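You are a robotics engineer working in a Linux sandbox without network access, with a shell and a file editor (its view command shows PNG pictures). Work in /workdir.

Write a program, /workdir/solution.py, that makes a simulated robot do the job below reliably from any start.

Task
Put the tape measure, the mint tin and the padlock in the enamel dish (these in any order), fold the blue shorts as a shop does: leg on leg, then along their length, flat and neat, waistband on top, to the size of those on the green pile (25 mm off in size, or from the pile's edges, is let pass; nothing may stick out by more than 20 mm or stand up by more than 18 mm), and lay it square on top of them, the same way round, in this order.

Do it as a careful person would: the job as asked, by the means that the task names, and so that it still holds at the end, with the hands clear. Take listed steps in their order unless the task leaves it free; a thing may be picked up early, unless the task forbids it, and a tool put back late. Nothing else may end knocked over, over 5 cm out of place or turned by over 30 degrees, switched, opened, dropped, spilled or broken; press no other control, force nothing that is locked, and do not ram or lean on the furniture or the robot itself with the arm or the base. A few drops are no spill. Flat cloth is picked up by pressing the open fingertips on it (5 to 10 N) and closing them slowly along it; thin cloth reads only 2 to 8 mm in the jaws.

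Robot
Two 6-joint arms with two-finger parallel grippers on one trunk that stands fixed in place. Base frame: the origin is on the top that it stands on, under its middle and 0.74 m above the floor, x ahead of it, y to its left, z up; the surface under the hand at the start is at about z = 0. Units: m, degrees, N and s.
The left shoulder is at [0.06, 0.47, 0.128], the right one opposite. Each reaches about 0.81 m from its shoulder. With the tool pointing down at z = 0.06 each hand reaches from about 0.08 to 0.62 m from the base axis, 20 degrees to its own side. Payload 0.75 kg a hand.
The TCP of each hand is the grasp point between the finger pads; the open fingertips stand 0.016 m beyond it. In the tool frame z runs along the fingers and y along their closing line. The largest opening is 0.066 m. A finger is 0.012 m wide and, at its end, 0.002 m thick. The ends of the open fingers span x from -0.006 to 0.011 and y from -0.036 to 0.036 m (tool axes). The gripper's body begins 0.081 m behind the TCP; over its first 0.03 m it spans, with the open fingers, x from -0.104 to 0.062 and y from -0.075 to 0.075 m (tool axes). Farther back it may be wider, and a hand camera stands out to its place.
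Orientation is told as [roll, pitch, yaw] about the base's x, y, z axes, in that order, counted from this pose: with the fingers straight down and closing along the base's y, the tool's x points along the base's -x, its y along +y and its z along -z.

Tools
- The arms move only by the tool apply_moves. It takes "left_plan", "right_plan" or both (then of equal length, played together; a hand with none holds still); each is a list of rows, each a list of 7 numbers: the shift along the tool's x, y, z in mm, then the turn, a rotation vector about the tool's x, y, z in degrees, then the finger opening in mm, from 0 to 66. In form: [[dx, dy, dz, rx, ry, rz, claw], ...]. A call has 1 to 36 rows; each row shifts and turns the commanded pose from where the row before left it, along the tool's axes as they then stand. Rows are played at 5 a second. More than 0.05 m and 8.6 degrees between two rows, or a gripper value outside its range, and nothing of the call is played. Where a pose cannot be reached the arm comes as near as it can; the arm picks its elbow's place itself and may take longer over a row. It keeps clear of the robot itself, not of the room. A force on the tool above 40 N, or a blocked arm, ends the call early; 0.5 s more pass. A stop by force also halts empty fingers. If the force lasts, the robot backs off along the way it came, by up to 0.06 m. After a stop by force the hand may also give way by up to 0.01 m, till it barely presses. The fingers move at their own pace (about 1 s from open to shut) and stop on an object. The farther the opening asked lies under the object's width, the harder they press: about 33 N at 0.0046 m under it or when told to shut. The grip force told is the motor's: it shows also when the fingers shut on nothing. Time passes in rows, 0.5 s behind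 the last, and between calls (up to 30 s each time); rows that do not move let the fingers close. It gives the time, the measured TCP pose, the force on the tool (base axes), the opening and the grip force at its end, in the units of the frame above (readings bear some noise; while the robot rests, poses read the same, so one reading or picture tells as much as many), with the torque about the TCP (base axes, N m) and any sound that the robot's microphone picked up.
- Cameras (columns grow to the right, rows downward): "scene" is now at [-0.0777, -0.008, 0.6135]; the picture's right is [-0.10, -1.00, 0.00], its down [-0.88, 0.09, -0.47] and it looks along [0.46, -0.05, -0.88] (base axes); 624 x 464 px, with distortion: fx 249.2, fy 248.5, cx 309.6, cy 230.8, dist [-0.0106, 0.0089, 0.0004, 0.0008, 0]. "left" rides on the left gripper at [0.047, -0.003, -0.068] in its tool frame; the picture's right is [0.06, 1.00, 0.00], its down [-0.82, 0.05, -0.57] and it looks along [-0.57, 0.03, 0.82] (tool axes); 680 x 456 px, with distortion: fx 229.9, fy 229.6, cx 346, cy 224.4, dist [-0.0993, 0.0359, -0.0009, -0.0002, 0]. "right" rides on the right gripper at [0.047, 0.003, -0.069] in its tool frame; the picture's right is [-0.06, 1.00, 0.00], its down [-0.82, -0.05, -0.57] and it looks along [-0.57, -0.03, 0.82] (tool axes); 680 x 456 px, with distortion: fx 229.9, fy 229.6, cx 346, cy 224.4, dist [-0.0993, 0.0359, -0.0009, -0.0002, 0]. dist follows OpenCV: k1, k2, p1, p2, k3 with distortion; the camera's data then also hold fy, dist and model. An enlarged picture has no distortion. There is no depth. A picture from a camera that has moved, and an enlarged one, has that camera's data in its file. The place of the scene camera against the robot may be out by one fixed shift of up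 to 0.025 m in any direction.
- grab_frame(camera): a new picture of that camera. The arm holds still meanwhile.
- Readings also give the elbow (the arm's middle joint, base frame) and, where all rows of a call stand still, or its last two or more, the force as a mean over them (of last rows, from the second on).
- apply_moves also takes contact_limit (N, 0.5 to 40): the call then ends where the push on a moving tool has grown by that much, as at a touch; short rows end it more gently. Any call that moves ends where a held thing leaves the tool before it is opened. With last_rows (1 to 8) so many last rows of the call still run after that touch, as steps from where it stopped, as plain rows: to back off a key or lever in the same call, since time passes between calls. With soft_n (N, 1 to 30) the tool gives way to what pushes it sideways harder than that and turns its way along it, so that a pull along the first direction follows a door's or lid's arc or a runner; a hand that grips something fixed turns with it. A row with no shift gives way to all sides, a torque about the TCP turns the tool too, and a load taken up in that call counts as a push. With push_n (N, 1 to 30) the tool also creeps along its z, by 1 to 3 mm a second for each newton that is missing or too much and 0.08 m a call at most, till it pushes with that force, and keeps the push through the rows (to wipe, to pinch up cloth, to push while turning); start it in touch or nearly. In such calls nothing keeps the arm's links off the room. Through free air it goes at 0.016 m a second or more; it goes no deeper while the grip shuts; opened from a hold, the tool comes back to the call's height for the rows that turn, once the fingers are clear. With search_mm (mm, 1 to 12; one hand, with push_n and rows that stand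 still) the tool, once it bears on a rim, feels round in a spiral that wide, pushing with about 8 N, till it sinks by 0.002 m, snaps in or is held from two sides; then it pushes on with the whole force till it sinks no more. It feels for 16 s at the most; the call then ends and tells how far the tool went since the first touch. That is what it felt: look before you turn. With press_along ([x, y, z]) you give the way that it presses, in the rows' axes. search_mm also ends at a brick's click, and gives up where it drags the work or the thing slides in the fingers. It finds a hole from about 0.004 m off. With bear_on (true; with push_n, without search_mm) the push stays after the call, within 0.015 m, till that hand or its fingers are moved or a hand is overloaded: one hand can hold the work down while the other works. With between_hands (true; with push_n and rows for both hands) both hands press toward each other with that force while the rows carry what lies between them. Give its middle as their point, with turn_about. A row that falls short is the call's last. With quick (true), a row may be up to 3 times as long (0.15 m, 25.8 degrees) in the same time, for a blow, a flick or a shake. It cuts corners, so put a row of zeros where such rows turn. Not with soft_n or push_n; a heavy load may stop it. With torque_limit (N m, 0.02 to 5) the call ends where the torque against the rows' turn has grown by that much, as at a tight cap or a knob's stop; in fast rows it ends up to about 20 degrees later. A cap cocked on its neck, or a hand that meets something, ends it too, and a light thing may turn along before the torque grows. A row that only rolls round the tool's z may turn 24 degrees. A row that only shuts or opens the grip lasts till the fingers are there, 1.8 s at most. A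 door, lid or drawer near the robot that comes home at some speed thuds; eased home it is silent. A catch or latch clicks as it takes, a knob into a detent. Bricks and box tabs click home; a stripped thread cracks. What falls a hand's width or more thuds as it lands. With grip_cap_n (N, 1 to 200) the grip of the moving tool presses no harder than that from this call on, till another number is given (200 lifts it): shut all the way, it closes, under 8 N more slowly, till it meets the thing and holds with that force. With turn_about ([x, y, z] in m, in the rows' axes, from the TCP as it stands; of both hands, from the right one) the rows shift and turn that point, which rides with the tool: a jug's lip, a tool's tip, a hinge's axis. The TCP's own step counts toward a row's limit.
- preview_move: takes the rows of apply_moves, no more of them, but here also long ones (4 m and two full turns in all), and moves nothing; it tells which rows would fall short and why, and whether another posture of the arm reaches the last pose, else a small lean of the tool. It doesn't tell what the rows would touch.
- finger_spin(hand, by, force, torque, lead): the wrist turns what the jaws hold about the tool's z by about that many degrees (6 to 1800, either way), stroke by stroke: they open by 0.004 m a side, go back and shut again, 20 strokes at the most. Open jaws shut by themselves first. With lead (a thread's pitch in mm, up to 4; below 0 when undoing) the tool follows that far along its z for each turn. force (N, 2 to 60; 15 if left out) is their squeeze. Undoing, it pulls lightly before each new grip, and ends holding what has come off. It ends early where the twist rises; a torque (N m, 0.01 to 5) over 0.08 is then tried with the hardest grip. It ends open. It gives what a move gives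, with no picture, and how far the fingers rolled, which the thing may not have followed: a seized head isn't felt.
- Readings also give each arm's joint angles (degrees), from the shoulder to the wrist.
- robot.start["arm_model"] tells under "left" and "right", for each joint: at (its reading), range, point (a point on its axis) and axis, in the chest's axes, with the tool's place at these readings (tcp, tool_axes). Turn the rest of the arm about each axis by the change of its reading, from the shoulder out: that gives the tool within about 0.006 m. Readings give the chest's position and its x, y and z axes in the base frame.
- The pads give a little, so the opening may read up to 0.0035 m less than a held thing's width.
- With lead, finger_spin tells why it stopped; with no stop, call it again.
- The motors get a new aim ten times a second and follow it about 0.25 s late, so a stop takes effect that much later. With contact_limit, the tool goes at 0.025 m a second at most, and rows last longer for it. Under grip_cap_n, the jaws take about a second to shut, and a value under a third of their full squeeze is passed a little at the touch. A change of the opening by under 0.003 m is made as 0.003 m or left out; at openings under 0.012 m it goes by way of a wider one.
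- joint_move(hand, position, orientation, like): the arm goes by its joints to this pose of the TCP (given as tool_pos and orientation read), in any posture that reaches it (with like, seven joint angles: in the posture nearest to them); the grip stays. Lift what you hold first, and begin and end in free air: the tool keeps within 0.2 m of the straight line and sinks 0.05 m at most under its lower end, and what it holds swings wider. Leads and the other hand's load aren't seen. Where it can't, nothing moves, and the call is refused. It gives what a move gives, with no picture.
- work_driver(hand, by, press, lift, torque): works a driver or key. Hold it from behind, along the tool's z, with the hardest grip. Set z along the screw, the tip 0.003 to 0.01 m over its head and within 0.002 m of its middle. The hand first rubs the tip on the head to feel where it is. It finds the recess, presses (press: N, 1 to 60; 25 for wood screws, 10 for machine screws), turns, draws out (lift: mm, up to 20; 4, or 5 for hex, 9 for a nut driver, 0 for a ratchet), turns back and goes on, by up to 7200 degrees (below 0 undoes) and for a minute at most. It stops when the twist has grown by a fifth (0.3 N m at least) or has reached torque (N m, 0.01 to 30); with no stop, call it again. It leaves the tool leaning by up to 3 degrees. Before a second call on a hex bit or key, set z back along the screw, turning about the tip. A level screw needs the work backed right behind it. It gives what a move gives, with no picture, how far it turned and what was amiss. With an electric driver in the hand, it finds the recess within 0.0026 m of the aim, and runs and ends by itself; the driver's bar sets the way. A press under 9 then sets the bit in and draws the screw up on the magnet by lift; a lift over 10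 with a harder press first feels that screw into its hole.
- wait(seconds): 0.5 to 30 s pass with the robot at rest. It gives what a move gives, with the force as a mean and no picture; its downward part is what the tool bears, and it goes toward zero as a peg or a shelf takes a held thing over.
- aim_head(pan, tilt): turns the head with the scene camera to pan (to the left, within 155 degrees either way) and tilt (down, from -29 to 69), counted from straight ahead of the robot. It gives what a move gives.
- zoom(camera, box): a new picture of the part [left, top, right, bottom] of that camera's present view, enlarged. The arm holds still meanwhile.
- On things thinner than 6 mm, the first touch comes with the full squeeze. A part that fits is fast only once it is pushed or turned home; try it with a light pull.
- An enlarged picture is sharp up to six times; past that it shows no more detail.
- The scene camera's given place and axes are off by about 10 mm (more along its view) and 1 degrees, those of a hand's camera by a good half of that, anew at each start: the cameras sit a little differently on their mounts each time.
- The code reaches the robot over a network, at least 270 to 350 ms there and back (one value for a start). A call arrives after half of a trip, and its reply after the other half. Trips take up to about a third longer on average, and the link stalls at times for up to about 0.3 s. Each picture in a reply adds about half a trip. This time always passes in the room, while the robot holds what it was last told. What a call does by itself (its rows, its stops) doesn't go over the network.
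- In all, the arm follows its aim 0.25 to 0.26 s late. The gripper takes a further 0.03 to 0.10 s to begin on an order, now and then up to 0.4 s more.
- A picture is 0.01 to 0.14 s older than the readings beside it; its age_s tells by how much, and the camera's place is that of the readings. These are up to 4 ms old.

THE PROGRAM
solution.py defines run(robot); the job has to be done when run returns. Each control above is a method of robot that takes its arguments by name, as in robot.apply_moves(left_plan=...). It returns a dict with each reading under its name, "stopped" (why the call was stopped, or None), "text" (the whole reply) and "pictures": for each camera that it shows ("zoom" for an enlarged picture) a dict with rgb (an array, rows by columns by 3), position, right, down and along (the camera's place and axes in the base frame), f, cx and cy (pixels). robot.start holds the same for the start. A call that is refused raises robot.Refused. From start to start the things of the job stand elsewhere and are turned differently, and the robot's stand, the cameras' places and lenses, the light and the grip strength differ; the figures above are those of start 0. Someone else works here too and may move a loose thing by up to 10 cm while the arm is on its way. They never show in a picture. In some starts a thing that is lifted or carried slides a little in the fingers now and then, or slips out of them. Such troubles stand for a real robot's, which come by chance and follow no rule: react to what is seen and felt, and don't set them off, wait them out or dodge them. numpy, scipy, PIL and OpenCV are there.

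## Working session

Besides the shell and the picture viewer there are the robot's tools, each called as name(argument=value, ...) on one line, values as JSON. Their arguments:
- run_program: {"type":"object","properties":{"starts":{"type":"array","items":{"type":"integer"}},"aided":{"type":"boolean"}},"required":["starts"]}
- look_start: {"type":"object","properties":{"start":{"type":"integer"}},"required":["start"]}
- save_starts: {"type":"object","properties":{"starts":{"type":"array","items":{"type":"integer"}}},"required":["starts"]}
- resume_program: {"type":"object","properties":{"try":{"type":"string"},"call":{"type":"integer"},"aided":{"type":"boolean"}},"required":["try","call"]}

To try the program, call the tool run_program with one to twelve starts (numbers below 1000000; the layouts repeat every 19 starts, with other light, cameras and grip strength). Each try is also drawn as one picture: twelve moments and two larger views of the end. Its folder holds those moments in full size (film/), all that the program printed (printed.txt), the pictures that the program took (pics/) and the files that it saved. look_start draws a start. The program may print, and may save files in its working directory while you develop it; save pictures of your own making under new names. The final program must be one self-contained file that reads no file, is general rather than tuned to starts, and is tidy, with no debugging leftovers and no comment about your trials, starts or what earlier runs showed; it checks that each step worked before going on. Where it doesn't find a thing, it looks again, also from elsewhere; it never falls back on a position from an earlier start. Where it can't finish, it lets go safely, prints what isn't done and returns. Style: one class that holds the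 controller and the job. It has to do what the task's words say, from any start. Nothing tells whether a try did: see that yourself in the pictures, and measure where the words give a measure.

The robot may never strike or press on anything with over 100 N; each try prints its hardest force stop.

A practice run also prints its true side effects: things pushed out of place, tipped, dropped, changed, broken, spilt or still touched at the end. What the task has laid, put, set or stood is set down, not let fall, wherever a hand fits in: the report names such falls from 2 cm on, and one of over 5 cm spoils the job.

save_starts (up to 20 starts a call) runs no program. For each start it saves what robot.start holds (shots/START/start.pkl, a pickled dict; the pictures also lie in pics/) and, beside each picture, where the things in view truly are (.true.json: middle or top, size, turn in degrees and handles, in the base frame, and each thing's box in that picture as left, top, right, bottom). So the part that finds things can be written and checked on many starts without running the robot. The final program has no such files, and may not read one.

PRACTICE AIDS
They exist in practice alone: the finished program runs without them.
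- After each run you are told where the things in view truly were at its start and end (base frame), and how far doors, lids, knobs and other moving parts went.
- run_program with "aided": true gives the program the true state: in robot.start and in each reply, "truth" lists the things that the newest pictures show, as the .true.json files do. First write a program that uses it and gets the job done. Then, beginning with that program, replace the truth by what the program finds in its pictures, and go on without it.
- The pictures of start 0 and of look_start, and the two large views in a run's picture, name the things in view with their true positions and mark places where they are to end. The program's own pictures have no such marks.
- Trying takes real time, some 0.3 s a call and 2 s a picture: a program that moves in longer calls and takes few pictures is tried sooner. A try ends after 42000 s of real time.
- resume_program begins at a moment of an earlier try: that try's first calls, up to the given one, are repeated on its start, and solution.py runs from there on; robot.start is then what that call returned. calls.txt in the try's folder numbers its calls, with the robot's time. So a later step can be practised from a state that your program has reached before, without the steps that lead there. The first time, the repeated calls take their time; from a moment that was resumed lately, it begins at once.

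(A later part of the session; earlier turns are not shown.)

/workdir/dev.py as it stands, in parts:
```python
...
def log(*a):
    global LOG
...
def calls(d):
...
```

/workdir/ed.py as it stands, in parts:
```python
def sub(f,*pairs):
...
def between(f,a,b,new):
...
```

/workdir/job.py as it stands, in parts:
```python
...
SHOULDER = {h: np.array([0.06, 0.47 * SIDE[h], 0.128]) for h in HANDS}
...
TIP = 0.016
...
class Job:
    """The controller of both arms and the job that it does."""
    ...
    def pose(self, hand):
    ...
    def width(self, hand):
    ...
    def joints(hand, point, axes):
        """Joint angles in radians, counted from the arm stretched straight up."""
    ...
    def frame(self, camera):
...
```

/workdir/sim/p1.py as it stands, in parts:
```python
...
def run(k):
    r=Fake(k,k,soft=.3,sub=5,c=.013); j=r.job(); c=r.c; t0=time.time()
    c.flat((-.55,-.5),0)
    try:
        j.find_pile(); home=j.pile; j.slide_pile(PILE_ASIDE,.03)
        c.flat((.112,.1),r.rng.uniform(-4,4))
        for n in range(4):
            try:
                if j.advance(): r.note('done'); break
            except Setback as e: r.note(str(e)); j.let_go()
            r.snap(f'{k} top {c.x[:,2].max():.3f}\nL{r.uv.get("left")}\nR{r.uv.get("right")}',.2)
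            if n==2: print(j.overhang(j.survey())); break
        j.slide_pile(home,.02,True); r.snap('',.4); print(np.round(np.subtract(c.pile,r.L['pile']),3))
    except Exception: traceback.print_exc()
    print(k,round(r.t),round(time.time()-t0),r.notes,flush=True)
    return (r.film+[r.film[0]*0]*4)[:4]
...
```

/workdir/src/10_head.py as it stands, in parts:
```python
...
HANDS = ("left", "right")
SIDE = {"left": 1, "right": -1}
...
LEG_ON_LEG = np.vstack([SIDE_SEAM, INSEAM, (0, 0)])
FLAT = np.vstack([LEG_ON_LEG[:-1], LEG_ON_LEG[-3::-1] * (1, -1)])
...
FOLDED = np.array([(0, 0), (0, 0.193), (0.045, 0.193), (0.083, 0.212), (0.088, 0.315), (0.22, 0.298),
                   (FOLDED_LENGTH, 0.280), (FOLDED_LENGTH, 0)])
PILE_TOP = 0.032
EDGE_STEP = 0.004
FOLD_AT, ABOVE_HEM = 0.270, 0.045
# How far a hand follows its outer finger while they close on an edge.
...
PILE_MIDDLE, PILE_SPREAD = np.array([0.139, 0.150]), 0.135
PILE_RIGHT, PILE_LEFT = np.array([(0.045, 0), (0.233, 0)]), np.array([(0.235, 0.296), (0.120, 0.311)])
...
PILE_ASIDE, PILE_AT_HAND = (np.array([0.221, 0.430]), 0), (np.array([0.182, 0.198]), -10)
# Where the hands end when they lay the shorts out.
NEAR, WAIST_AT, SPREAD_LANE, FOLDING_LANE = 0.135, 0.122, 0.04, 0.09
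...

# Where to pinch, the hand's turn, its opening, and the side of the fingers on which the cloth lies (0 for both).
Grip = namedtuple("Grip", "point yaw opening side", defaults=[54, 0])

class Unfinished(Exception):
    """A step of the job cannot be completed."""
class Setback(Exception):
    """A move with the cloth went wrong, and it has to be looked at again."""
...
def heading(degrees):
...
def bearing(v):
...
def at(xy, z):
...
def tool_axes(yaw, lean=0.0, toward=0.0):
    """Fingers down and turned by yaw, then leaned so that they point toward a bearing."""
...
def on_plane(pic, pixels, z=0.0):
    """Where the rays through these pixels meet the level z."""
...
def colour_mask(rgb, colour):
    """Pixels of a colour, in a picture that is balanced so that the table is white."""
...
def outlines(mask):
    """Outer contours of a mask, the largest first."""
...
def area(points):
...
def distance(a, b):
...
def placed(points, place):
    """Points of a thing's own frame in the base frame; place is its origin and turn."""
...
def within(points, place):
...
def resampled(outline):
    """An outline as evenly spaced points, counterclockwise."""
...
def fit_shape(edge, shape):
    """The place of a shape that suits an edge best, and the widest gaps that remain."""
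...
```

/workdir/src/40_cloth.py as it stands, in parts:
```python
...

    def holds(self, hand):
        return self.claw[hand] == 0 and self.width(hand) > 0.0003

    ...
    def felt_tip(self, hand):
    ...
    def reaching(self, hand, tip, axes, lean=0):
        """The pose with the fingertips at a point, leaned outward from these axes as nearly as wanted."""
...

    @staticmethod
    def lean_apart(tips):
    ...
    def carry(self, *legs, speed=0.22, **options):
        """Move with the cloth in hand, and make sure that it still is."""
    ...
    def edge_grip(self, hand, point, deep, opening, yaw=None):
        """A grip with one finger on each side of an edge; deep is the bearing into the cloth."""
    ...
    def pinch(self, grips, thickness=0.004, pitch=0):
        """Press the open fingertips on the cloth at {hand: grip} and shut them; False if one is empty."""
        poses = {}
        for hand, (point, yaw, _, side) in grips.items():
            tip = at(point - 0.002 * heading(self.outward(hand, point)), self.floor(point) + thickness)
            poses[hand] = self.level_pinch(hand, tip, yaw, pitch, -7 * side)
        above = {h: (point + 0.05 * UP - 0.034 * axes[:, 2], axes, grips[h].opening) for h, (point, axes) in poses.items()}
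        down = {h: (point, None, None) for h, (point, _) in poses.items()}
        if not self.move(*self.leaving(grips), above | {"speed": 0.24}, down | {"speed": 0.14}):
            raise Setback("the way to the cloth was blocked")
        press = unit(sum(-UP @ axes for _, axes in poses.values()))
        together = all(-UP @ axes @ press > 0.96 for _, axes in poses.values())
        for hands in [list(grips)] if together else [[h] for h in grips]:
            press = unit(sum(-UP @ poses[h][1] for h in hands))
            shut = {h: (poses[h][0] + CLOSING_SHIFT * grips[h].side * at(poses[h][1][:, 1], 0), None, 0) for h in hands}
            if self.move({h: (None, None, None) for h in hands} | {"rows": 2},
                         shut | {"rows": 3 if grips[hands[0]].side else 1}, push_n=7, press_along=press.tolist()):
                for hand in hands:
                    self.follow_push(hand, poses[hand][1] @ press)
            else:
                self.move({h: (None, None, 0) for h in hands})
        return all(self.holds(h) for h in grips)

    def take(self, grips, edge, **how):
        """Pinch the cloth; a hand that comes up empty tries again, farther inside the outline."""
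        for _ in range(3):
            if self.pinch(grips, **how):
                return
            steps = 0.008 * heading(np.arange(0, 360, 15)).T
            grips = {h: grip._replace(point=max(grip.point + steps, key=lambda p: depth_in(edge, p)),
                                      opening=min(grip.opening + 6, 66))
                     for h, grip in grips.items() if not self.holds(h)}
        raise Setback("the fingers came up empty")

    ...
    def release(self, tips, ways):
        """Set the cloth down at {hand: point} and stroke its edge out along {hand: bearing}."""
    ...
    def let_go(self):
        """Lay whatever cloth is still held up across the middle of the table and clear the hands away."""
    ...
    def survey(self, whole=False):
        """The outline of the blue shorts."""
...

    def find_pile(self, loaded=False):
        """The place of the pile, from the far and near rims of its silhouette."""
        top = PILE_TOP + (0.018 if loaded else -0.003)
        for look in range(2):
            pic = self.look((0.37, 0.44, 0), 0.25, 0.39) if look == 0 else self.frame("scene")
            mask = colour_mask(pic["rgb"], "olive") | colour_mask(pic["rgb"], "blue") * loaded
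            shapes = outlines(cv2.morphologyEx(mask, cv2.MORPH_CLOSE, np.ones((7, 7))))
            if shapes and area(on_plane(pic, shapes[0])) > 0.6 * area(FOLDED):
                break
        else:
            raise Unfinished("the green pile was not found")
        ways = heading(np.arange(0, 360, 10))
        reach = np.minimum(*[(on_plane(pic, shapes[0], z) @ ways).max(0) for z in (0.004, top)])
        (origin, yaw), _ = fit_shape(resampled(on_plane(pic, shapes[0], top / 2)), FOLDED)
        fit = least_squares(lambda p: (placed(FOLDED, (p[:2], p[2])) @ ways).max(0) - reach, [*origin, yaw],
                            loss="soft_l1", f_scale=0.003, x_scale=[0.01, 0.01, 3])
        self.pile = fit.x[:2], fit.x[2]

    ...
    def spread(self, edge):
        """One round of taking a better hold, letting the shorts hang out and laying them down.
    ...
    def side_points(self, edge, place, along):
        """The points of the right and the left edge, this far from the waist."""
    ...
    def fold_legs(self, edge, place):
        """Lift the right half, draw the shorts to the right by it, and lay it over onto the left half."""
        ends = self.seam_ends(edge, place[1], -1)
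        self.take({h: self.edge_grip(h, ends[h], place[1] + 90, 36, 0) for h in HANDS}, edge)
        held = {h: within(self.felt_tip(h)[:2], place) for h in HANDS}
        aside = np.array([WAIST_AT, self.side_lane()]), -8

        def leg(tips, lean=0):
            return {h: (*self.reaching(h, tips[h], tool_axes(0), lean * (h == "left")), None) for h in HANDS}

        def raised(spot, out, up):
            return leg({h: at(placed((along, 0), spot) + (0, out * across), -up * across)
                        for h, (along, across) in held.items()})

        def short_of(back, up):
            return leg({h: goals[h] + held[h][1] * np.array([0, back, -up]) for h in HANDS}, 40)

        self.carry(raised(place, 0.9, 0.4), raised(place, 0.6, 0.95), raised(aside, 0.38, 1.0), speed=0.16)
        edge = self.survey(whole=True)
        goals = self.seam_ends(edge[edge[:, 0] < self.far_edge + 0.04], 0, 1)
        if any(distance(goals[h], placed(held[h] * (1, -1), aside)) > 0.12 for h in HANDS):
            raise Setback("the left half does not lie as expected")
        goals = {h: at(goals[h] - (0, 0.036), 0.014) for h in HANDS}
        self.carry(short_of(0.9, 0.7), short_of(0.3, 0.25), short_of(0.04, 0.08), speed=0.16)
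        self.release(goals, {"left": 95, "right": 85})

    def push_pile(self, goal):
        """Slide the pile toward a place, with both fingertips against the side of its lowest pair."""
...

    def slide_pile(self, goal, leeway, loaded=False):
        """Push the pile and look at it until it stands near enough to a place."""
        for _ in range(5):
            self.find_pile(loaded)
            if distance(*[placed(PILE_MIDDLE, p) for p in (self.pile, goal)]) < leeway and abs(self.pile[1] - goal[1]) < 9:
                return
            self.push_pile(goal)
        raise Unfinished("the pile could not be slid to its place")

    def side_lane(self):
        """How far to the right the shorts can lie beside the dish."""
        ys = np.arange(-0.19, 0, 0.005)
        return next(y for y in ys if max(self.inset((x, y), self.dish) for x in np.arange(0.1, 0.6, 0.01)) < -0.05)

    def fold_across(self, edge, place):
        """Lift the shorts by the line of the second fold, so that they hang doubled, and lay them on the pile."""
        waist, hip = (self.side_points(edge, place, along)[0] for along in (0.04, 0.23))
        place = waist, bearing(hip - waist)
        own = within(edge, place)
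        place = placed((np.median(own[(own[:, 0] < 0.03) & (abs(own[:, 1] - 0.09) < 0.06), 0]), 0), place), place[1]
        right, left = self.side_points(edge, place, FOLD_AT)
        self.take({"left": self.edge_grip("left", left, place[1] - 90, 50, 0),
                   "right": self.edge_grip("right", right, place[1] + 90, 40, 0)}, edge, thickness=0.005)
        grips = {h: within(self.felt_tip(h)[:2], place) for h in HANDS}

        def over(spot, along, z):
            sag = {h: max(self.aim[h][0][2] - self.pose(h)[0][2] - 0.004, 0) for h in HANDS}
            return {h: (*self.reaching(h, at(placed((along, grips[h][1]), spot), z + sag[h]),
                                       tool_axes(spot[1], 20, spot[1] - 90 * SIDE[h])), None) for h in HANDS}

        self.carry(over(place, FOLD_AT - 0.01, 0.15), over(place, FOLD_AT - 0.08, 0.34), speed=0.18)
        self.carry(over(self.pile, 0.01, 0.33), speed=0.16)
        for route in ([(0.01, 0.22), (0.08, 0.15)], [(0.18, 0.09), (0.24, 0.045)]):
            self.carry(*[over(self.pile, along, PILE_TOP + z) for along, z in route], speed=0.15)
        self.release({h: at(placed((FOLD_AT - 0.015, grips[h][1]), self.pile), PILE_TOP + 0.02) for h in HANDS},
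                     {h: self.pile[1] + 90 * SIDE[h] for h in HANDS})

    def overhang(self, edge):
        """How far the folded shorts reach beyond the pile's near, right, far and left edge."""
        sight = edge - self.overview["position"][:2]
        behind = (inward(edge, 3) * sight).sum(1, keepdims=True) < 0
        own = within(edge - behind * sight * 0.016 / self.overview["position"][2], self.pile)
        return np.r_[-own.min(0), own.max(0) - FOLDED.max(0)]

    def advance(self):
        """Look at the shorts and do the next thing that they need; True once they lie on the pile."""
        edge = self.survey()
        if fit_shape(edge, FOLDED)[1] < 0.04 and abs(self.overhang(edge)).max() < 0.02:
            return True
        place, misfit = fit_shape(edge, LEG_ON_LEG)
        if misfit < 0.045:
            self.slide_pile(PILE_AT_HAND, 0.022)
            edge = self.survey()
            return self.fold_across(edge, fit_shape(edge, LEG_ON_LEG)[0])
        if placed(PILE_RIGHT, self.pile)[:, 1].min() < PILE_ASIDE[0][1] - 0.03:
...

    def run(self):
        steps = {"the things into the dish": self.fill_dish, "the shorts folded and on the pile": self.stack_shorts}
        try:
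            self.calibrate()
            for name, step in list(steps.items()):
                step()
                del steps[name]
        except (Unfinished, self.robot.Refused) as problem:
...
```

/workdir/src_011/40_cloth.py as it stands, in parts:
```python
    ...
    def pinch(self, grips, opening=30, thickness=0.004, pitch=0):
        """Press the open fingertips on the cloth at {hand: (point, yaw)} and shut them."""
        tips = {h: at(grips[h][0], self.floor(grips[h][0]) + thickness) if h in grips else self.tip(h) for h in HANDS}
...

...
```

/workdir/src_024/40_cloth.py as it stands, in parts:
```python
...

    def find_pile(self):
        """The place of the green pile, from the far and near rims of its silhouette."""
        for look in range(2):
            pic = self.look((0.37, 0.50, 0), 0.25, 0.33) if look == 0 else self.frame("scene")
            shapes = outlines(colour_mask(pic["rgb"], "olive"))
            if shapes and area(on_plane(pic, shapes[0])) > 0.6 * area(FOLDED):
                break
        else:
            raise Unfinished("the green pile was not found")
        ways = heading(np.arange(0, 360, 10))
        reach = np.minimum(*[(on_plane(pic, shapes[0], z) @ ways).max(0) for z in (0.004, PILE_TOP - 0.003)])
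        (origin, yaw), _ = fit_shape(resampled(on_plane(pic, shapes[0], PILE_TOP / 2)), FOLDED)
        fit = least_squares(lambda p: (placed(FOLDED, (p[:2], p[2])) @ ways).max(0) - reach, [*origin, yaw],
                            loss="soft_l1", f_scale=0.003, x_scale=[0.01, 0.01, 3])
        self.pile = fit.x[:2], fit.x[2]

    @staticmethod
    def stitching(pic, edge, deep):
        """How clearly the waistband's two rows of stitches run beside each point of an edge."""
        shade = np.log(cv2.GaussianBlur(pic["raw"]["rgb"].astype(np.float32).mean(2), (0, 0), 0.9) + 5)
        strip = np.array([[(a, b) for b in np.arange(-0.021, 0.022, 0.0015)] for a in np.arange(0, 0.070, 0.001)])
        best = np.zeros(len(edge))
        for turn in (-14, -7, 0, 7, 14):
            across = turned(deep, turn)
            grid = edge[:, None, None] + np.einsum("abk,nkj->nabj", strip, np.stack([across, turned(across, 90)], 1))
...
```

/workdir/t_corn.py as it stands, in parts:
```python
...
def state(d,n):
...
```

```bash
cd /workdir && export OMP_NUM_THREADS=1 && cp -r src src_032 && cat > e1.py <<'E'
from ed import *
H,C='src/10_head.py','src/40_cloth.py'
sub(H,'FOLD_AT, ABOVE_HEM = 0.270, 0.045','FOLD_AT, ABOVE_HEM = 0.260, 0.045',
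'''# Where to pinch, the hand's turn, its opening, and the side of the fingers on which the cloth lies (0 for both).
Grip = namedtuple("Grip", "point yaw opening side", defaults=[54, 0])''',
'''# What the jaws read at the least on one layer of cloth, and on both legs.
ONE_LAYER, BOTH_LEGS = 0.0003, 0.0028

# Where to pinch, the hand's turn, its opening, the side of the fingers on which the cloth lies (0 for both),
# and how much cloth it has to catch.
Grip = namedtuple("Grip", "point yaw opening side least", defaults=[54, 0, ONE_LAYER])''')
sub(C,'''    def holds(self, hand):
        return self.claw[hand] == 0 and self.width(hand) > 0.0003''','''    def holds(self, hand, least=ONE_LAYER):
        return self.claw[hand] == 0 and self.width(hand) > least''',
'''and shut them; False if one is empty."""''','''and shut them."""''',
'''        return all(self.holds(h) for h in grips)

    def take''','''
    def take''',
'''        for _ in range(3):
            if self.pinch(grips, **how):
                return
            steps = 0.008 * heading(np.arange(0, 360, 15)).T
''','''        steps = 0.008 * heading(np.arange(0, 360, 15)).T
        for _ in range(3):
            self.pinch(grips, **how)
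''','''for h, grip in grips.items() if not self.holds(h)}
''','''for h, grip in grips.items() if not self.holds(h, grip.least)}
            if not grips:
                return
''','(0, 0.036), 0.014)','(0, 0.008), 0.014)')
between(C,'    def find_pile','    @staticmethod','''    def find_pile(self):
        """Find the pile, bare or with the shorts on it; while they hide its shape, it keeps its last place."""
        for look in (lambda: self.look((0.37, 0.44, 0), 0.25, 0.39), lambda: self.frame("scene")):
            pic = look()
            olive, blue = (colour_mask(pic["rgb"], colour) for colour in ("olive", "blue"))
            for mask, top in ((olive, PILE_TOP - 0.003), (olive | blue, PILE_TOP + 0.018)):
                shapes = outlines(cv2.morphologyEx(mask, cv2.MORPH_CLOSE, np.ones((7, 7))))
                if shapes and 0.8 < area(on_plane(pic, shapes[0], top)) / area(FOLDED) < 1.4:
                    self.pile = self.fit_pile(pic, shapes[0], top)
                    return
        if self.pile is None:
            raise Unfinished("the green pile was not found")

    @staticmethod
    def fit_pile(pic, shape, top):
        """The place of the pile, from the far and near rims of its silhouette."""
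        ways = heading(np.arange(0, 360, 10))
        reach = np.minimum(*[(on_plane(pic, shape, z) @ ways).max(0) for z in (0.004, top)])
        (origin, yaw), _ = fit_shape(resampled(on_plane(pic, shape, top / 2)), FOLDED)
        fit = least_squares(lambda p: (placed(FOLDED, (p[:2], p[2])) @ ways).max(0) - reach, [*origin, yaw],
                            loss="soft_l1", f_scale=0.003, x_scale=[0.01, 0.01, 3])
        return fit.x[:2], fit.x[2]

''')
between(C,'    def slide_pile','    def side_lane','''    def slide_pile(self, goal):
        """Push the pile and look at it until it stands near a place; gives how far off it is left."""
        for pushes in range(5):
            self.find_pile()
            miss = distance(placed(FOLDED, self.pile), placed(FOLDED, goal)).mean()
            if miss < 0.018 + 0.005 * pushes or pushes == 4:
                return miss
            self.push_pile(goal)

''')
between(C,'    def fold_across','    def run(self)','''    def fold_across(self, edge, place):
        """Lift the shorts by the line of the second fold, so that they hang doubled, and lay them on the pile."""
        waist, hip = (self.side_points(edge, place, along)[0] for along in (0.04, 0.23))
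        place = waist, bearing(hip - waist)
        own = within(edge, place)
        place = placed((np.median(own[(own[:, 0] < 0.03) & (abs(own[:, 1] - 0.09) < 0.06), 0]), 0), place), place[1]
        right, left = self.side_points(edge, place, FOLD_AT)
        opening = np.clip(50 + 1000 * (distance(left, right) - 0.278), 50, 66)
        self.take({"left": self.edge_grip("left", left, place[1] - 90, opening, 0)._replace(least=BOTH_LEGS),
                   "right": self.edge_grip("right", right, place[1] + 90, 40, 0)}, edge, thickness=0.005)
        grips = {h: within(self.felt_tip(h)[:2], place) for h in HANDS}

        def over(spot, along, z):
            sag = {h: max(self.aim[h][0][2] - self.pose(h)[0][2] - 0.004, 0) for h in HANDS}
            return {h: (*self.reaching(h, at(placed((along, grips[h][1]), spot), z + sag[h]),
                                       tool_axes(spot[1], 20, spot[1] - 90 * SIDE[h])), None) for h in HANDS}

        self.carry(over(place, FOLD_AT - 0.01, 0.15), over(place, FOLD_AT - 0.08, 0.33), speed=0.18)
        for route in LANDING:
            self.carry(*[over(self.pile, along, PILE_TOP + z) for along, z in route], speed=0.15)
        self.release({h: at(placed((FOLD_AT + 0.005, grips[h][1]), self.pile), PILE_TOP + 0.018) for h in HANDS},
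                     {h: self.pile[1] + 90 * SIDE[h] for h in HANDS})

    def overhang(self):
        """How far the shorts reach beyond the pile's near, right, far and left edge."""
        pic = self.look(at(placed(PILE_MIDDLE, self.pile), PILE_TOP), 0.23, 0.25)
        shapes = outlines(colour_mask(pic["rgb"], "blue"))
        if not shapes:
            raise Setback("the shorts are not on the pile")
        low, high = (within(on_plane(pic, shapes[0], PILE_TOP + z), self.pile) for z in (0.008, 0.02))
        return np.r_[-low.min(0), high.max(0) - FOLDED.max(0)]

    def advance(self):
        """Look at the shorts and do the next thing that they need; True once they lie neatly on the pile."""
        if self.last_hold == "side":
            self.last_hold = None
            if fit_shape(self.survey(), LEG_ON_LEG)[1] > 0.045:
                raise Setback("the legs do not lie on each other")
            if self.slide_pile(PILE_AT_HAND) > 0.06:
                raise Unfinished("the pile could not be slid within reach")
            edge = self.survey()
            self.fold_across(edge, fit_shape(edge, LEG_ON_LEG)[0])
            return abs(self.overhang()).max() < 0.022
        if placed(PILE_RIGHT, self.pile)[:, 1].min() < PILE_ASIDE[0][1] - 0.035:
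            self.push_pile(PILE_ASIDE)
            return self.find_pile()
        edge = self.survey()
        place, misfit = fit_shape(edge, FLAT)
        if misfit < 0.035:
            self.last_hold = None
            self.fold_legs(edge, place)
            self.last_hold = "side"
        else:
            self.spread(edge)
        return False

    def stack_shorts(self):
        self.find_pile()
        home = self.pile
        try:
            for _ in range(36):
                try:
                    if self.advance():
                        return
                except Setback as setback:
                    print(f"Looking at the shorts again: {setback}.")
                    self.let_go()
            raise Unfinished("the shorts did not come out neat")
        finally:
            self.let_go()
            if self.slide_pile(home) > 0.045:
                raise Unfinished("the pile is not back in its place")

''')
sub(H,'''# Where the hands end when''','''# The way of the second fold onto the pile, hems first: along the pile, and above it.
LANDING = [[(0.0, 0.29)], [(0.0, 0.22), (0.07, 0.15)], [(0.18, 0.09), (0.245, 0.045)]]
# Where the hands end when''')
E
python e1.py && sh build.sh && cat > t_w.py <<'E'
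from t_corn import *
import glob
for d in sorted(glob.glob('runs/026_*'))+['runs/029_start62','runs/032_start62']:
    d=d[5:]
    for l in open(f'runs/{d}/log.txt'):
        if ' find_pile ' in l and l[0]=='#':
            n=int(l.split()[0][1:]); j,c,pic=state(d,n); j.look=lambda *a:pic; j.frame=j.look; j.pile=(np.zeros(2),0); j.find_pile()
            o,b=(colour_mask(pic['rgb'],k) for k in('olive','blue'))
            ar=[round(area(on_plane(pic,outlines(cv2.morphologyEx(m,cv2.MORPH_CLOSE,np.ones((7,7))))[0],z))/area(FOLDED),2) for m,z in((o,.029),(o|b,.05))]
            t=[t for t in c['reply']['truth'] if 'green' in t['name'] and t['centre'][2]>.016][0]; tp=(np.array(t['centre'][:2]),t['yaw']-90)
            print(d,n,ar,np.round(1000*within(placed((.139,.1585),j.pile),tp)),round(j.pile[1]-tp[1],1))
for d,n in(('032_start62',162),('029_start62',157)):
    j,c,pic=state(d,n); j.look=lambda *a:pic; print(j.overhang())
E
python t_w.py
```

```text
026_start0 22 [1.03, 0.95] [-7.  1.] -1.1
026_start0 30 [1.02, 0.95] [-5. -3.] -2.4
026_start0 37 [1.04, 0.96] [-8.  0.] -1.4
026_start0 44 [1.04, 0.96] [-8.  1.] -1.4
026_start10 19 [0.97, 0.9] [-2.  1.] -1.5
026_start10 27 [1.0, 0.93] [-1. -1.] -2.5
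026_start10 34 [0.97, 0.9] [ 1. -1.] -3.2
026_start10 41 [0.98, 0.91] [ 0. -1.] -3.4
026_start18 19 [0.99, 0.92] [-3. -5.] -3.5
026_start18 27 [0.99, 0.92] [ -4. -10.] -0.7
026_start18 34 [1.0, 0.93] [-6. -7.] -0.5
026_start18 41 [1.0, 0.93] [-4. -7.] -1.7
026_start4 19 [0.99, 0.92] [-5. -3.] -1.2
026_start4 27 [1.0, 0.93] [-4. -1.] -1.7
026_start4 34 [1.01, 0.93] [-3. -5.] -2.2
026_start4 41 [1.01, 0.93] [-4. -3.] -1.7
026_start5 19 [1.0, 0.93] [-5. -4.] -1.6
026_start5 27 [0.98, 0.91] [-4. -1.] -1.7
026_start5 34 [1.01, 0.93] [-5. -5.] -1.5
026_start5 41 [1.01, 0.94] [-5. -6.] -1.2
026_start7 19 [1.01, 0.93] [-5. -1.] -1.2
026_start7 27 [1.02, 0.95] [-3. -4.] -1.7
026_start7 34 [1.02, 0.94] [-5. -3.] -1.3
026_start7 41 [1.01, 0.94] [-5. -2.] -1.7
029_start62 139 [0.98, 0.91] [-3. -0.] -1.5
029_start62 158 [0.07, 1.09] [14.  3.] -3.6
029_start62 163 [0.08, 1.14] [11.  2.] -1.2
029_start62 168 [0.08, 1.15] [12.  2.] -1.5
029_start62 173 [0.08, 1.14] [12.  1.] -1.9
029_start62 178 [0.08, 1.15] [11.  3.] -0.3
032_start62 139 [0.99, 0.92] [-5. -5.] -1.3
032_start62 144 [0.98, 0.91] [-4. -1.] -2.1
[ 0.0276  0.0254 -0.0092  0.0073]
[-0.0098  0.0195  0.0376 -0.0148]
```

```bash
cd /workdir && export OMP_NUM_THREADS=1 && python - <<'E'
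from ed import *
C='src/40_cloth.py'
sub(C,'(olive, PILE_TOP - 0.003), (olive | blue, PILE_TOP + 0.018)','(olive, PILE_TOP - 0.008), (olive | blue, PILE_TOP + 0.014)','for z in (0.004, top)','for z in (0, top)','for z in (0.008, 0.02))','for z in (0.006, 0.016))')
sub('sim/p1.py','j.slide_pile(PILE_ASIDE,.03)','j.slide_pile(PILE_ASIDE)','if n==2: print(j.overhang(j.survey())); break','if n==1: print(j.overhang()); break','j.slide_pile(home,.02,True)','print(j.slide_pile(home))')
E
sh build.sh && python t_w.py | tail -8 && cd sim && time python p1.py 0 5 7 13
```

```text
029_start62 163 [0.08, 1.14] [15.  5.] -1.1
029_start62 168 [0.08, 1.15] [16.  5.] -1.1
029_start62 173 [0.08, 1.14] [16.  4.] -1.5
029_start62 178 [0.08, 1.15] [15.  6.] 0.1
032_start62 139 [0.99, 0.92] [ 0. -1.] -2.0
032_start62 144 [0.98, 0.91] [-0.  2.] -2.6
[ 0.027   0.0247 -0.0058  0.0113]
[-0.0105  0.0187  0.0413 -0.0109]
0 40 2 []
5 15 2 []
7 15 2 []
13 49 2 ['6 left tip hits ground', '30 left tip hits ground', '41 left tip hits ground']Traceback (most recent call last):
  File "/workdir/sim/p1.py", line 13, in run
    if j.advance(): r.note('done'); break
       ~~~~~~~~~^^
  File "/workdir/job.py", line 1092, in advance
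    self.fold_legs(edge, place)
    ~~~~~~~~~~~~~~^^^^^^^^^^^^^
  File "/workdir/job.py", line 989, in fold_legs
    self.take({h: self.edge_grip(h, ends[h], place[1] + 90, 36, 0) for h in HANDS}, edge)
    ~~~~~~~~~^^^^^^^^^^^^^^^^^^^^^^^^^^^^^^^^^^^^^^^^^^^^^^^^^^^^^^^^^^^^^^^^^^^^^^^^^^^^
  File "/workdir/job.py", line 711, in take
    self.pinch(grips, **how)
    ~~~~~~~~~~^^^^^^^^^^^^^^
  File "/workdir/job.py", line 688, in pinch
    for hand, (point, yaw, _, side) in grips.items():
              ^^^^^^^^^^^^^^^^^^^^^
ValueError: too many values to unpack (expected 4)
Traceback (most recent call last):
  File "/workdir/sim/p1.py", line 13, in run
    if j.advance(): r.note('done'); break
       ~~~~~~~~~^^
  File "/workdir/job.py", line 1092, in advance
    self.fold_legs(edge, place)
    ~~~~~~~~~~~~~~^^^^^^^^^^^^^
  File "/workdir/job.py", line 989, in fold_legs
    self.take({h: self.edge_grip(h, ends[h], place[1] + 90, 36, 0) for h in HANDS}, edge)
    ~~~~~~~~~^^^^^^^^^^^^^^^^^^^^^^^^^^^^^^^^^^^^^^^^^^^^^^^^^^^^^^^^^^^^^^^^^^^^^^^^^^^^
  File "/workdir/job.py", line 711, in take
    self.pinch(grips, **how)
    ~~~~~~~~~~^^^^^^^^^^^^^^
  File "/workdir/job.py", line 688, in pinch
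    for hand, (point, yaw, _, side) in grips.items():
              ^^^^^^^^^^^^^^^^^^^^^
ValueError: too many values to unpack (expected 4)
Traceback (most recent call last):
  File "/workdir/sim/p1.py", line 13, in run
    if j.advance(): r.note('done'); break
       ~~~~~~~~~^^
  File "/workdir/job.py", line 1092, in advance
    self.fold_legs(edge, place)
    ~~~~~~~~~~~~~~^^^^^^^^^^^^^
  File "/workdir/job.py", line 989, in fold_legs
    self.take({h: self.edge_grip(h, ends[h], place[1] + 90, 36, 0) for h in HANDS}, edge)
    ~~~~~~~~~^^^^^^^^^^^^^^^^^^^^^^^^^^^^^^^^^^^^^^^^^^^^^^^^^^^^^^^^^^^^^^^^^^^^^^^^^^^^
  File "/workdir/job.py", line 711, in take
    self.pinch(grips, **how)
    ~~~~~~~~~~^^^^^^^^^^^^^^
  File "/workdir/job.py", line 688, in pinch
    for hand, (point, yaw, _, side) in grips.items():
              ^^^^^^^^^^^^^^^^^^^^^
ValueError: too many values to unpack (expected 4)
Traceback (most recent call last):
  File "/workdir/sim/p1.py", line 13, in run
    if j.advance(): r.note('done'); break
       ~~~~~~~~~^^
  File "/workdir/job.py", line 1092, in advance
    self.fold_legs(edge, place)
    ~~~~~~~~~~~~~~^^^^^^^^^^^^^
  File "/workdir/job.py", line 989, in fold_legs
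    self.take({h: self.edge_grip(h, ends[h], place[1] + 90, 36, 0) for h in HANDS}, edge)
    ~~~~~~~~~^^^^^^^^^^^^^^^^^^^^^^^^^^^^^^^^^^^^^^^^^^^^^^^^^^^^^^^^^^^^^^^^^^^^^^^^^^^^
  File "/workdir/job.py", line 711, in take
    self.pinch(grips, **how)
    ~~~~~~~~~~^^^^^^^^^^^^^^
  File "/workdir/job.py", line 688, in pinch
    for hand, (point, yaw, _, side) in grips.items():
              ^^^^^^^^^^^^^^^^^^^^^
ValueError: too many values to unpack (expected 4)
multiprocessing.pool.RemoteTraceback: 
"""
Traceback (most recent call last):
  File "/workdir/sim/p1.py", line 20, in run
    return (r.film+[r.film[0]*0]*4)[:4]
                    ~~~~~~^^^
IndexError: list index out of range
"""

The above exception was the direct cause of the following exception:

Traceback (most recent call last):
  File "/workdir/sim/p1.py", line 21, in <module>
    mont(sum(Pool(2).map(run,map(int,sys.argv[1:]),1),[]),'/workdir/v/a.png',4,400)
             ~~~~~~~~~~~^^^^^^^^^^^^^^^^^^^^^^^^^^^^^
IndexError: list index out of range

real	0m6.762s
user	0m11.669s
sys	0m0.391s
```

View /workdir/v/a.png

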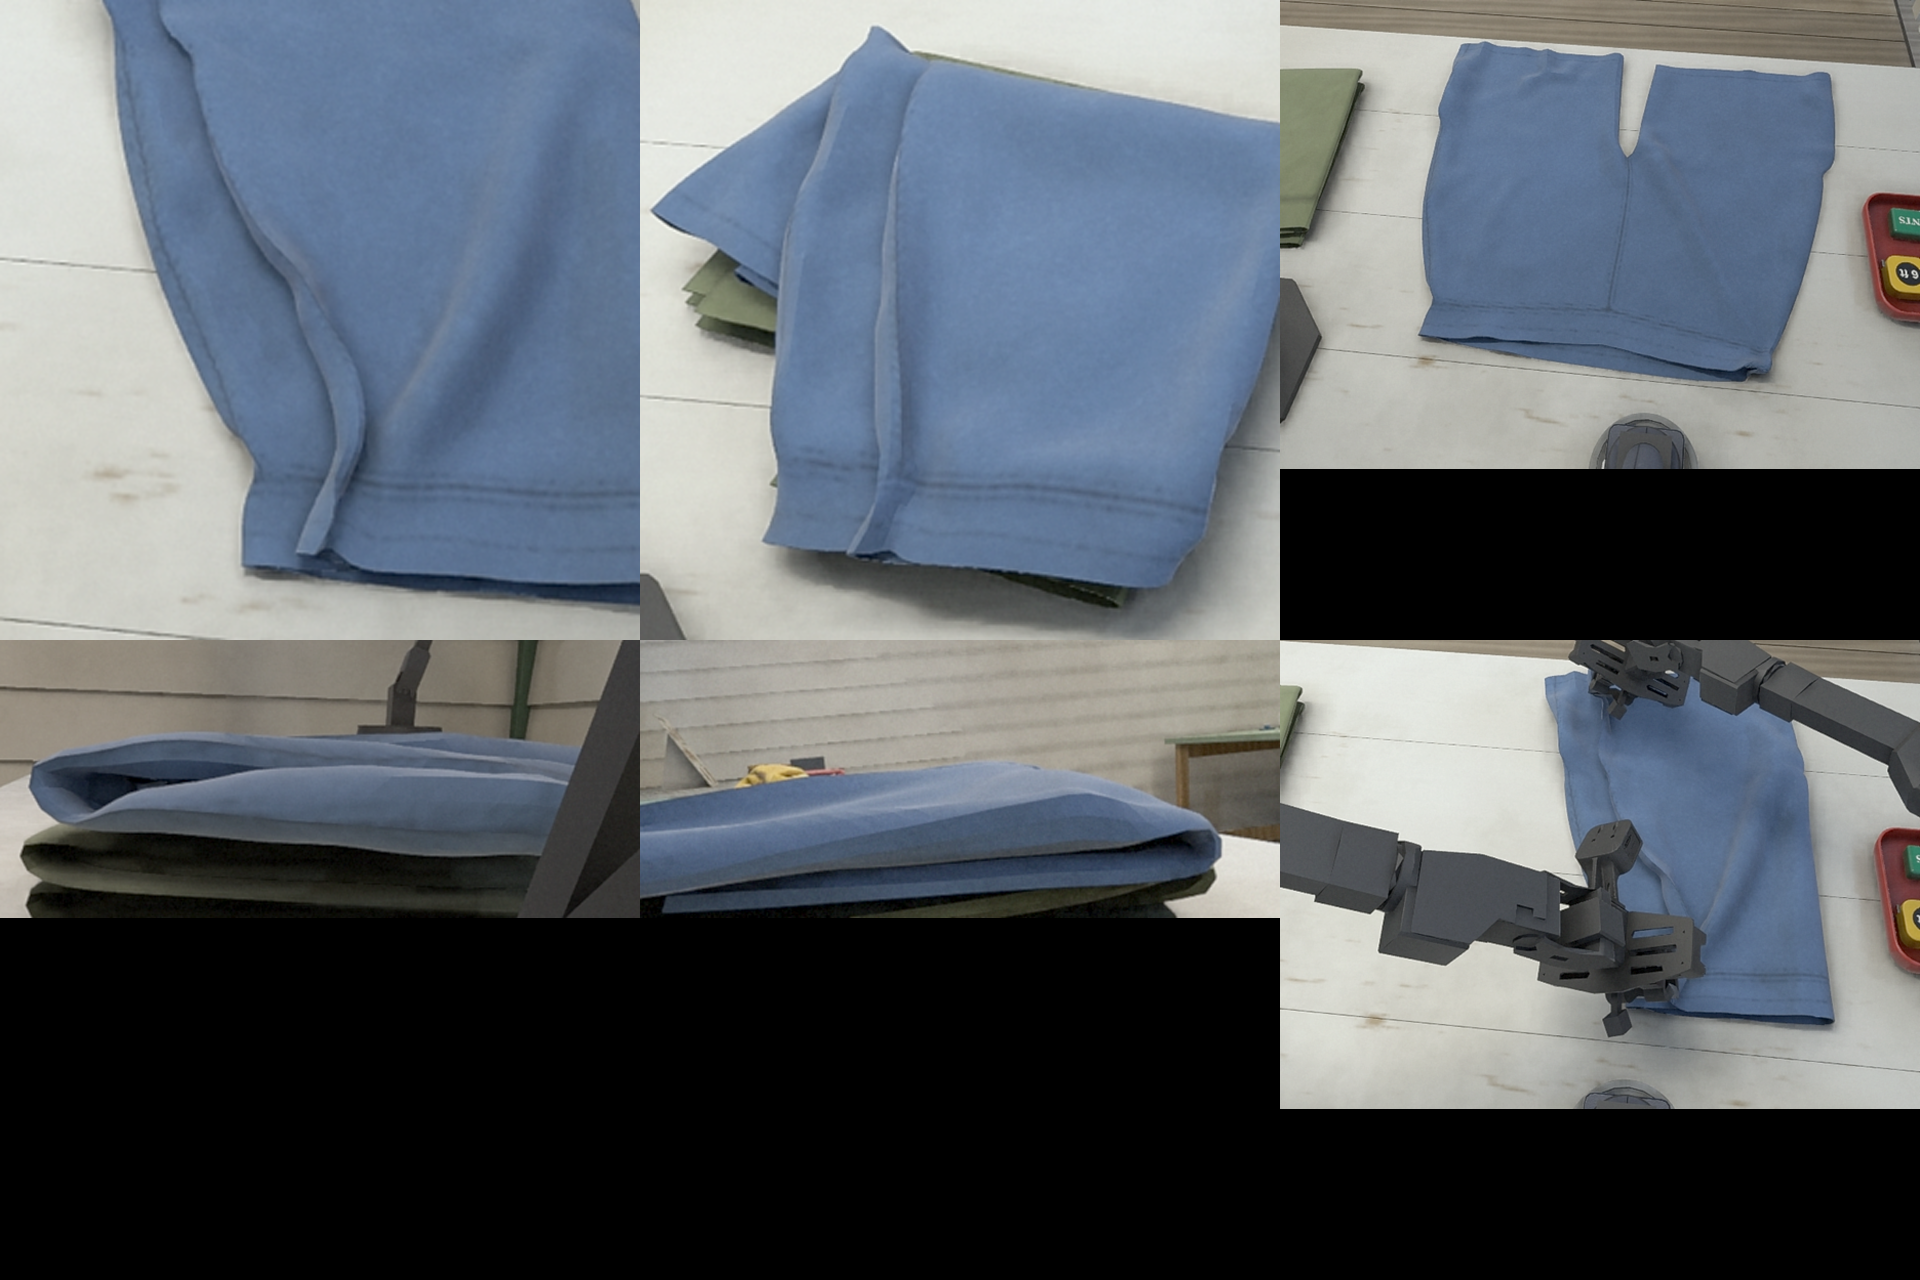

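```bash
cd /workdir && export OMP_NUM_THREADS=1 && python - <<'E'
from ed import *
C='src/40_cloth.py'
sub(C,'''        for hand, (point, yaw, _, side) in grips.items():''','''        for hand, (point, yaw, _, side, _) in grips.items():''')
E
sh build.sh && grep -n "pile" sim/fake.py | cut -c1-260; cd sim && time python p1.py 0 5 7 13 2>&1 | tail -30
```

```text
8:LAY={int(k):v for k,v in json.load(open('/workdir/layouts.json')).items() if v['pile']}
18:        s.rng=np.random.default_rng(seed); L=LAY[layout]; s.c=Cloth(**kw); s.c.scene(L['far'] or .605,tuple(L['pile']),tuple(L['dish'])); s.L=L
22:        j=cls(s); j.overview=j.frame('scene'); j.far_edge=s.c.far; d=s.c.dish; j.dish=(np.array(d[:2]),d[2]+90); p=s.c.pile
23:        j.pile=(p[:2]-turned((.139,.155),p[2]),p[2]); return j
38:        q=s.c.pile; return .032 if depth_in(placed(FOLDED-(.139,.155),(np.array(q[:2]),q[2])),p)>-.003 else .025 if Job.inset(p[:2],(np.array(s.c.dish[:2]),s.c.dish[2]+90))>0 else 0. if p[0]<s.c.far else -.7
65:            q=np.array(c.pile,float); poly=placed(FOLDED-(.139,.155),(q[:2],q[2])); f=(p+y*R[:,1])[:2]; d=depth_in(poly,f)+.004
136:            g=np.random.default_rng(seed); keep=c.far,c.pile,c.dish; c.scene(.9,(5,5,0),(5,-5,0)); c.flat((0.1,0),0); H=Hands(c)
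[-0.01206428 -0.00279281  0.05666237 -0.03478138]
0.0630119575416869
[ 5.1000e-02 -2.1000e-02  2.6881e+01]
0 194 61 ['77 left tip hits ground', '91 left tip hits ground']
[-0.0091289  -0.01104136  0.07575949 -0.03823788]
0.028061691225900617
[0.016 0.007 2.614]
5 154 99 ['66 left tip hits ground', '122 left tip hits ground', '147 left tip hits ground']
[-0.00781926 -0.00044132  0.03798598 -0.02602527]
0.027285254751890975
[0.015 0.006 5.575]
7 153 63 ['36 right body hits ground', '36 right joint limit lift', '54 left tip hits ground']
[-0.01197182  0.01506648  0.0778779  -0.0312848 ]
0.15892171617387904
[ 4.4000e-02 -2.4000e-02  5.7779e+01]
13 194 97 ['6 left tip hits ground', '30 left tip hits ground', '41 left tip hits ground', '144 left tip hits ground', '174 left tip hits ground']
real	3m17.595s
user	5m20.216s
sys	0m0.898s
```

```bash
cd /workdir && sed -n 58,76p sim/fake.py | cut -c1-300
```

```text
        a,b=pts.values()
        if (distance(a[:,None,:3],b[None,:,:3])-a[:,3:]-b[:,3]).min()<.005: s.note('arms collide')
        return text
    def shove(s):
        p,R=s.tips()['left']; c=s.c; vel=p-getattr(s,'lastp',p); s.lastp=p
        if s.claw['left']<65 or p[2]>.03 or R[2,2]<-.95: return
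        for y in (-.033,.033)*3:
            q=np.array(c.pile,float); poly=placed(FOLDED-(.139,.155),(q[:2],q[2])); f=(p+y*R[:,1])[:2]; d=depth_in(poly,f)+.004
            if 0<d<.012:
                n=heading(bearing(R[:2,2])+np.clip(wrap(bearing(vel)-bearing(R[:2,2])),-35,35)); a=f-q[:2]; m=a[0]*n[1]-a[1]*n[0]; v=d/(1+m*m/.135**2); w=np.degrees(v*m/.135**2)
                on=np.mean(c.x[:,2]>.03)>.8
                if on: c.x[:,:2]=q[:2]+v*n+turned(c.x[:,:2]-q[:2],w)
                c.scene(c.far,(*(q[:2]+v*n),q[2]+w),c.dish)
    def grasp(s,h,opening):
        c=s.c; p,R=s.tips()[h]; d=c.x[:,:3]-p; y=unit(R[:2,1]); a=d[:,:2]@y; b=d[:,:2]@turned(y,90)
        cand=np.nonzero((abs(a)<max(.014,opening*.0004))&(abs(b)<.013)&(d[:,2]>-.012)&(c.im>0))[0]; cand=cand[np.argsort(np.hypot(a[cand],.6*b[cand]))]; groups=[]
        for i in cand:
            g=[g for g in groups if distance(c.uv[g[0]],c.uv[i])<.042 and c.layer[g[0]]==c.layer[i] and (np.sign(c.uv[g[0],0])*np.sign(c.uv[i,0])>=0)]
            if not g: groups.append([i])
```

View /workdir/v/a.png

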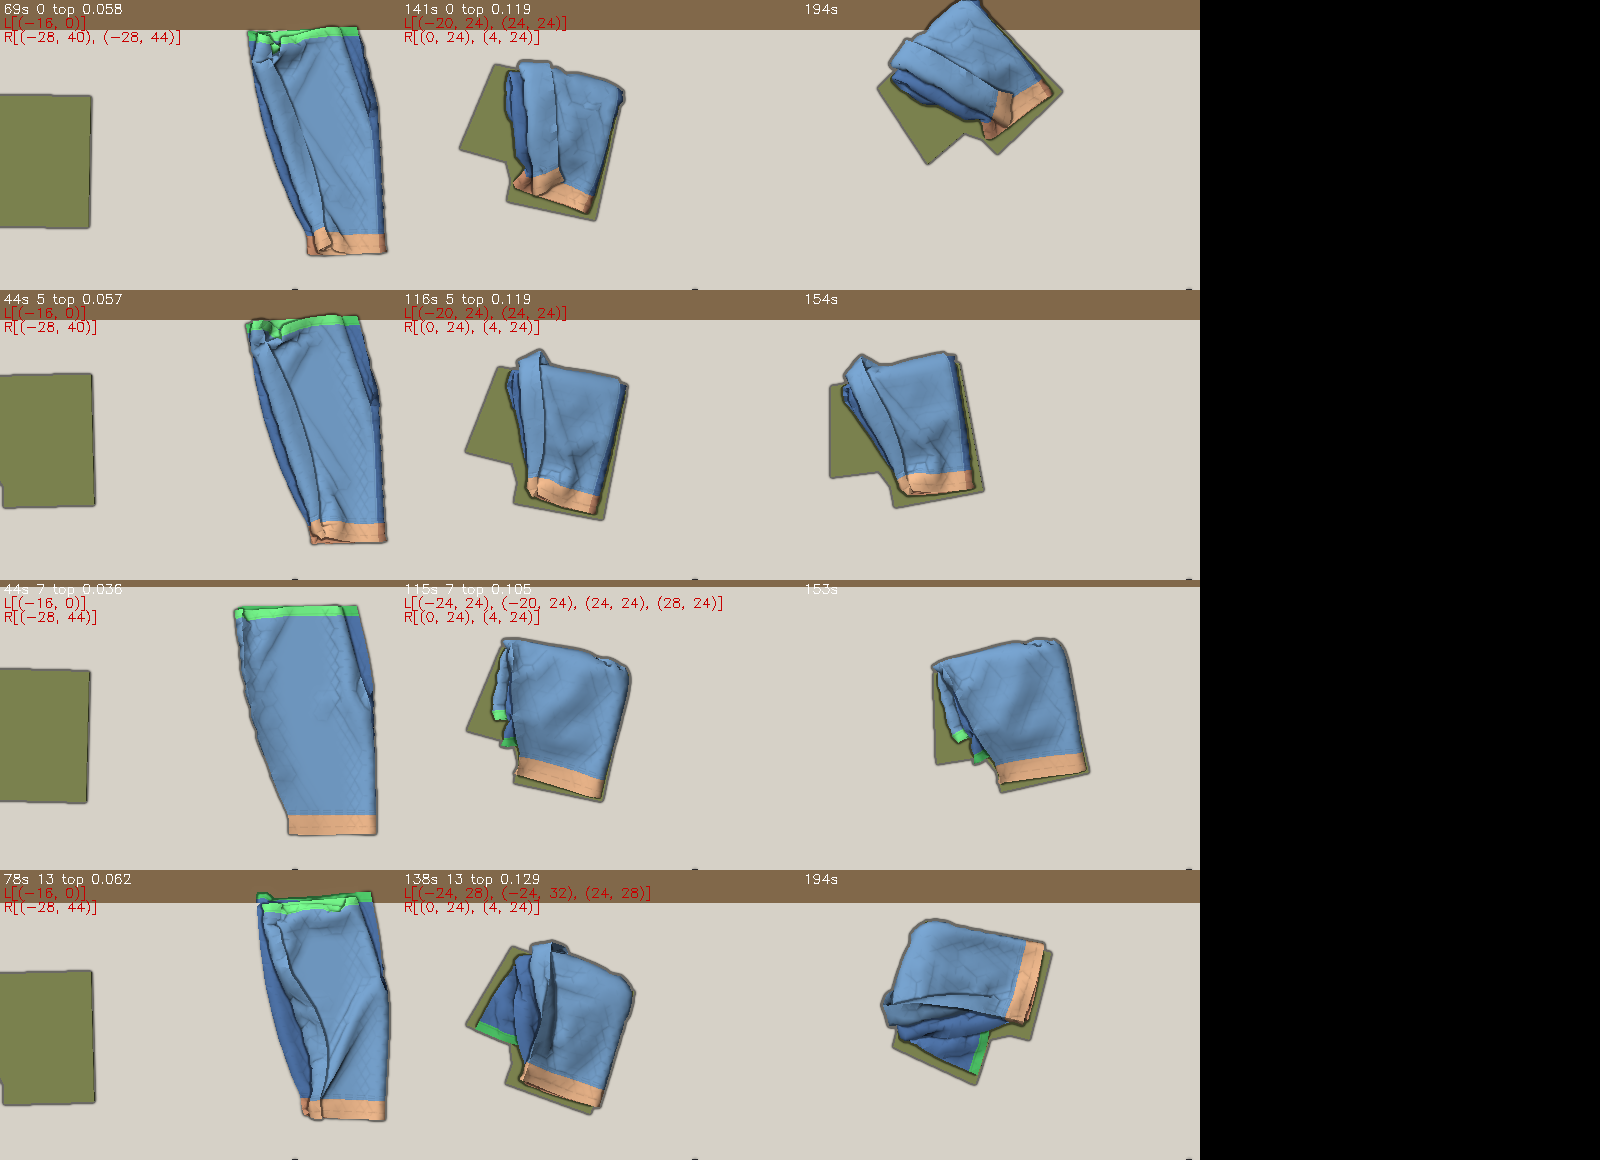

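```bash
cd /workdir && export OMP_NUM_THREADS=1 && sed -n 40,57p sim/fake.py | cut -c1-260; python - <<'E'
from dev import *
for d,ns in(('032_start62',(131,133)),('017_start62',range(104,116))):
  for c in calls('runs/'+d):
    if c['n'] in ns and c['name']=='apply_moves':
        p,R=c['aim']['right']; t=p+TIP*R[:,2]; print(d,c['n'],t,round(distance(t[:2],SHOULDER['right'][:2]),3),round(np.degrees(np.arccos(-R[2,2]))),R[2,:2],c['reply']['right_contact_force'],c['reply']['right_joint angles'][1])
j=Job.__new__(Job)
for r in(.74,.76,.77,.78,.79,.80):
    p,R=j.reaching('right',at(SHOULDER['right'][:2]+r*heading(53),.028),tool_axes(0)); print(r,round(np.degrees(np.arccos(-R[2,2]))),np.degrees(j.joints('right',p,R)).round())
E
```

```text
        p,R=s.P[h]; q=Job.joints(h,p,R); return SHOULDER[h],SHOULDER[h]+UPPER_ARM*np.r_[np.sin(q[1])*heading(np.degrees(q[0])),np.cos(q[1])],p-WRIST*R[:,2],p-.09*R[:,2]
    def check(s):
        text=''; pts={}
        for h in HANDS:
            p,R=s.P[h]; q=np.degrees(Job.joints(h,p,R))
            if Job.slack(h,p,R)<-.011: s.note(h+' out of reach'); text='out of reach'
            if q[4]>126 or q[1]>81.2: s.note(f'{h} joint limit {"bend" if q[4]>126 else "lift"}')
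            s.q=getattr(s,'q',{})
            if h in s.q and abs(q-s.q[h]).max()>28: s.note(f'{h} fast joint {np.argmax(abs(q-s.q[h]))}')
            s.q[h]=q
            if abs(q[5])>170: s.note(h+' roll limit')
            if abs(q[3])>90 or q[4]<6: s.note(h+' WRIST FLIP')
            B=p+BODY@R.T
            if any(b[2]<s.ground(b)+.003 for b in B[B[:,2]<.04]): s.note(h+' body hits ground')
            t=p+TIP*R[:,2]
            if t[2]<s.ground(t)-.004: s.note(h+' tip hits ground')
            L=s.links(h); A=np.vstack([np.linspace(a,b,8) for a,b in zip(L,L[1:])]); pts[h]=np.r_[np.c_[A,np.full(len(A),.035)],np.c_[B,np.full(len(B),.012)],[[*t,.01]]]
            if (distance(pts[h][:,:2],0)-pts[h][:,3]).min()<.04: s.note(h+' near post')
032_start62 131 [0.5216 0.1207 0.0292] 0.75 48 [-0.464   0.5805] [-5.0, -7.1, 0.8] 62.6
032_start62 133 [0.5254 0.1585 0.0283] 0.782 60 [-0.5346  0.6812] [-4.8, -6.7, 2.0] 67.7
017_start62 106 [ 0.1207 -0.0677  0.004 ] 0.407 7 [0.     0.1219] [0.1, 0.2, 2.7] 17.3
017_start62 107 [ 0.1207 -0.0677  0.004 ] 0.407 7 [0.     0.1219] [0.5, -0.1, 2.7] 17.3
017_start62 108 [ 0.1278 -0.057   0.004 ] 0.419 7 [0.     0.1219] [-1.1, -4.7, 8.9] 19.0
017_start62 109 [0.1487 0.2646 0.014 ] 0.74 45 [-0.3866  0.5921] [-0.1, -4.5, 2.5] 62.1
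017_start62 111 [0.144  0.2719 0.0226] 0.747 45 [-0.3866  0.5921] [-1.1, -8.8, 0.8] 65.1
017_start62 112 [0.1424 0.2572 0.1151] 0.732 45 [-0.3866  0.5921] [0.5, 7.5, -0.7] 57.8
0.74 45 [53. 72. 27.  0. 37. 53.]
0.76 51 [53. 75. 23.  0. 31. 53.]
0.77 57 [53. 75. 27.  0. 21. 53.]
0.78 60 [53. 78. 24.  0. 19. 53.]
0.79 66 [53. 79. 24.  0. 11. 53.]
0.8 69 [53. 84. 17.  0. 10. 53.]
```

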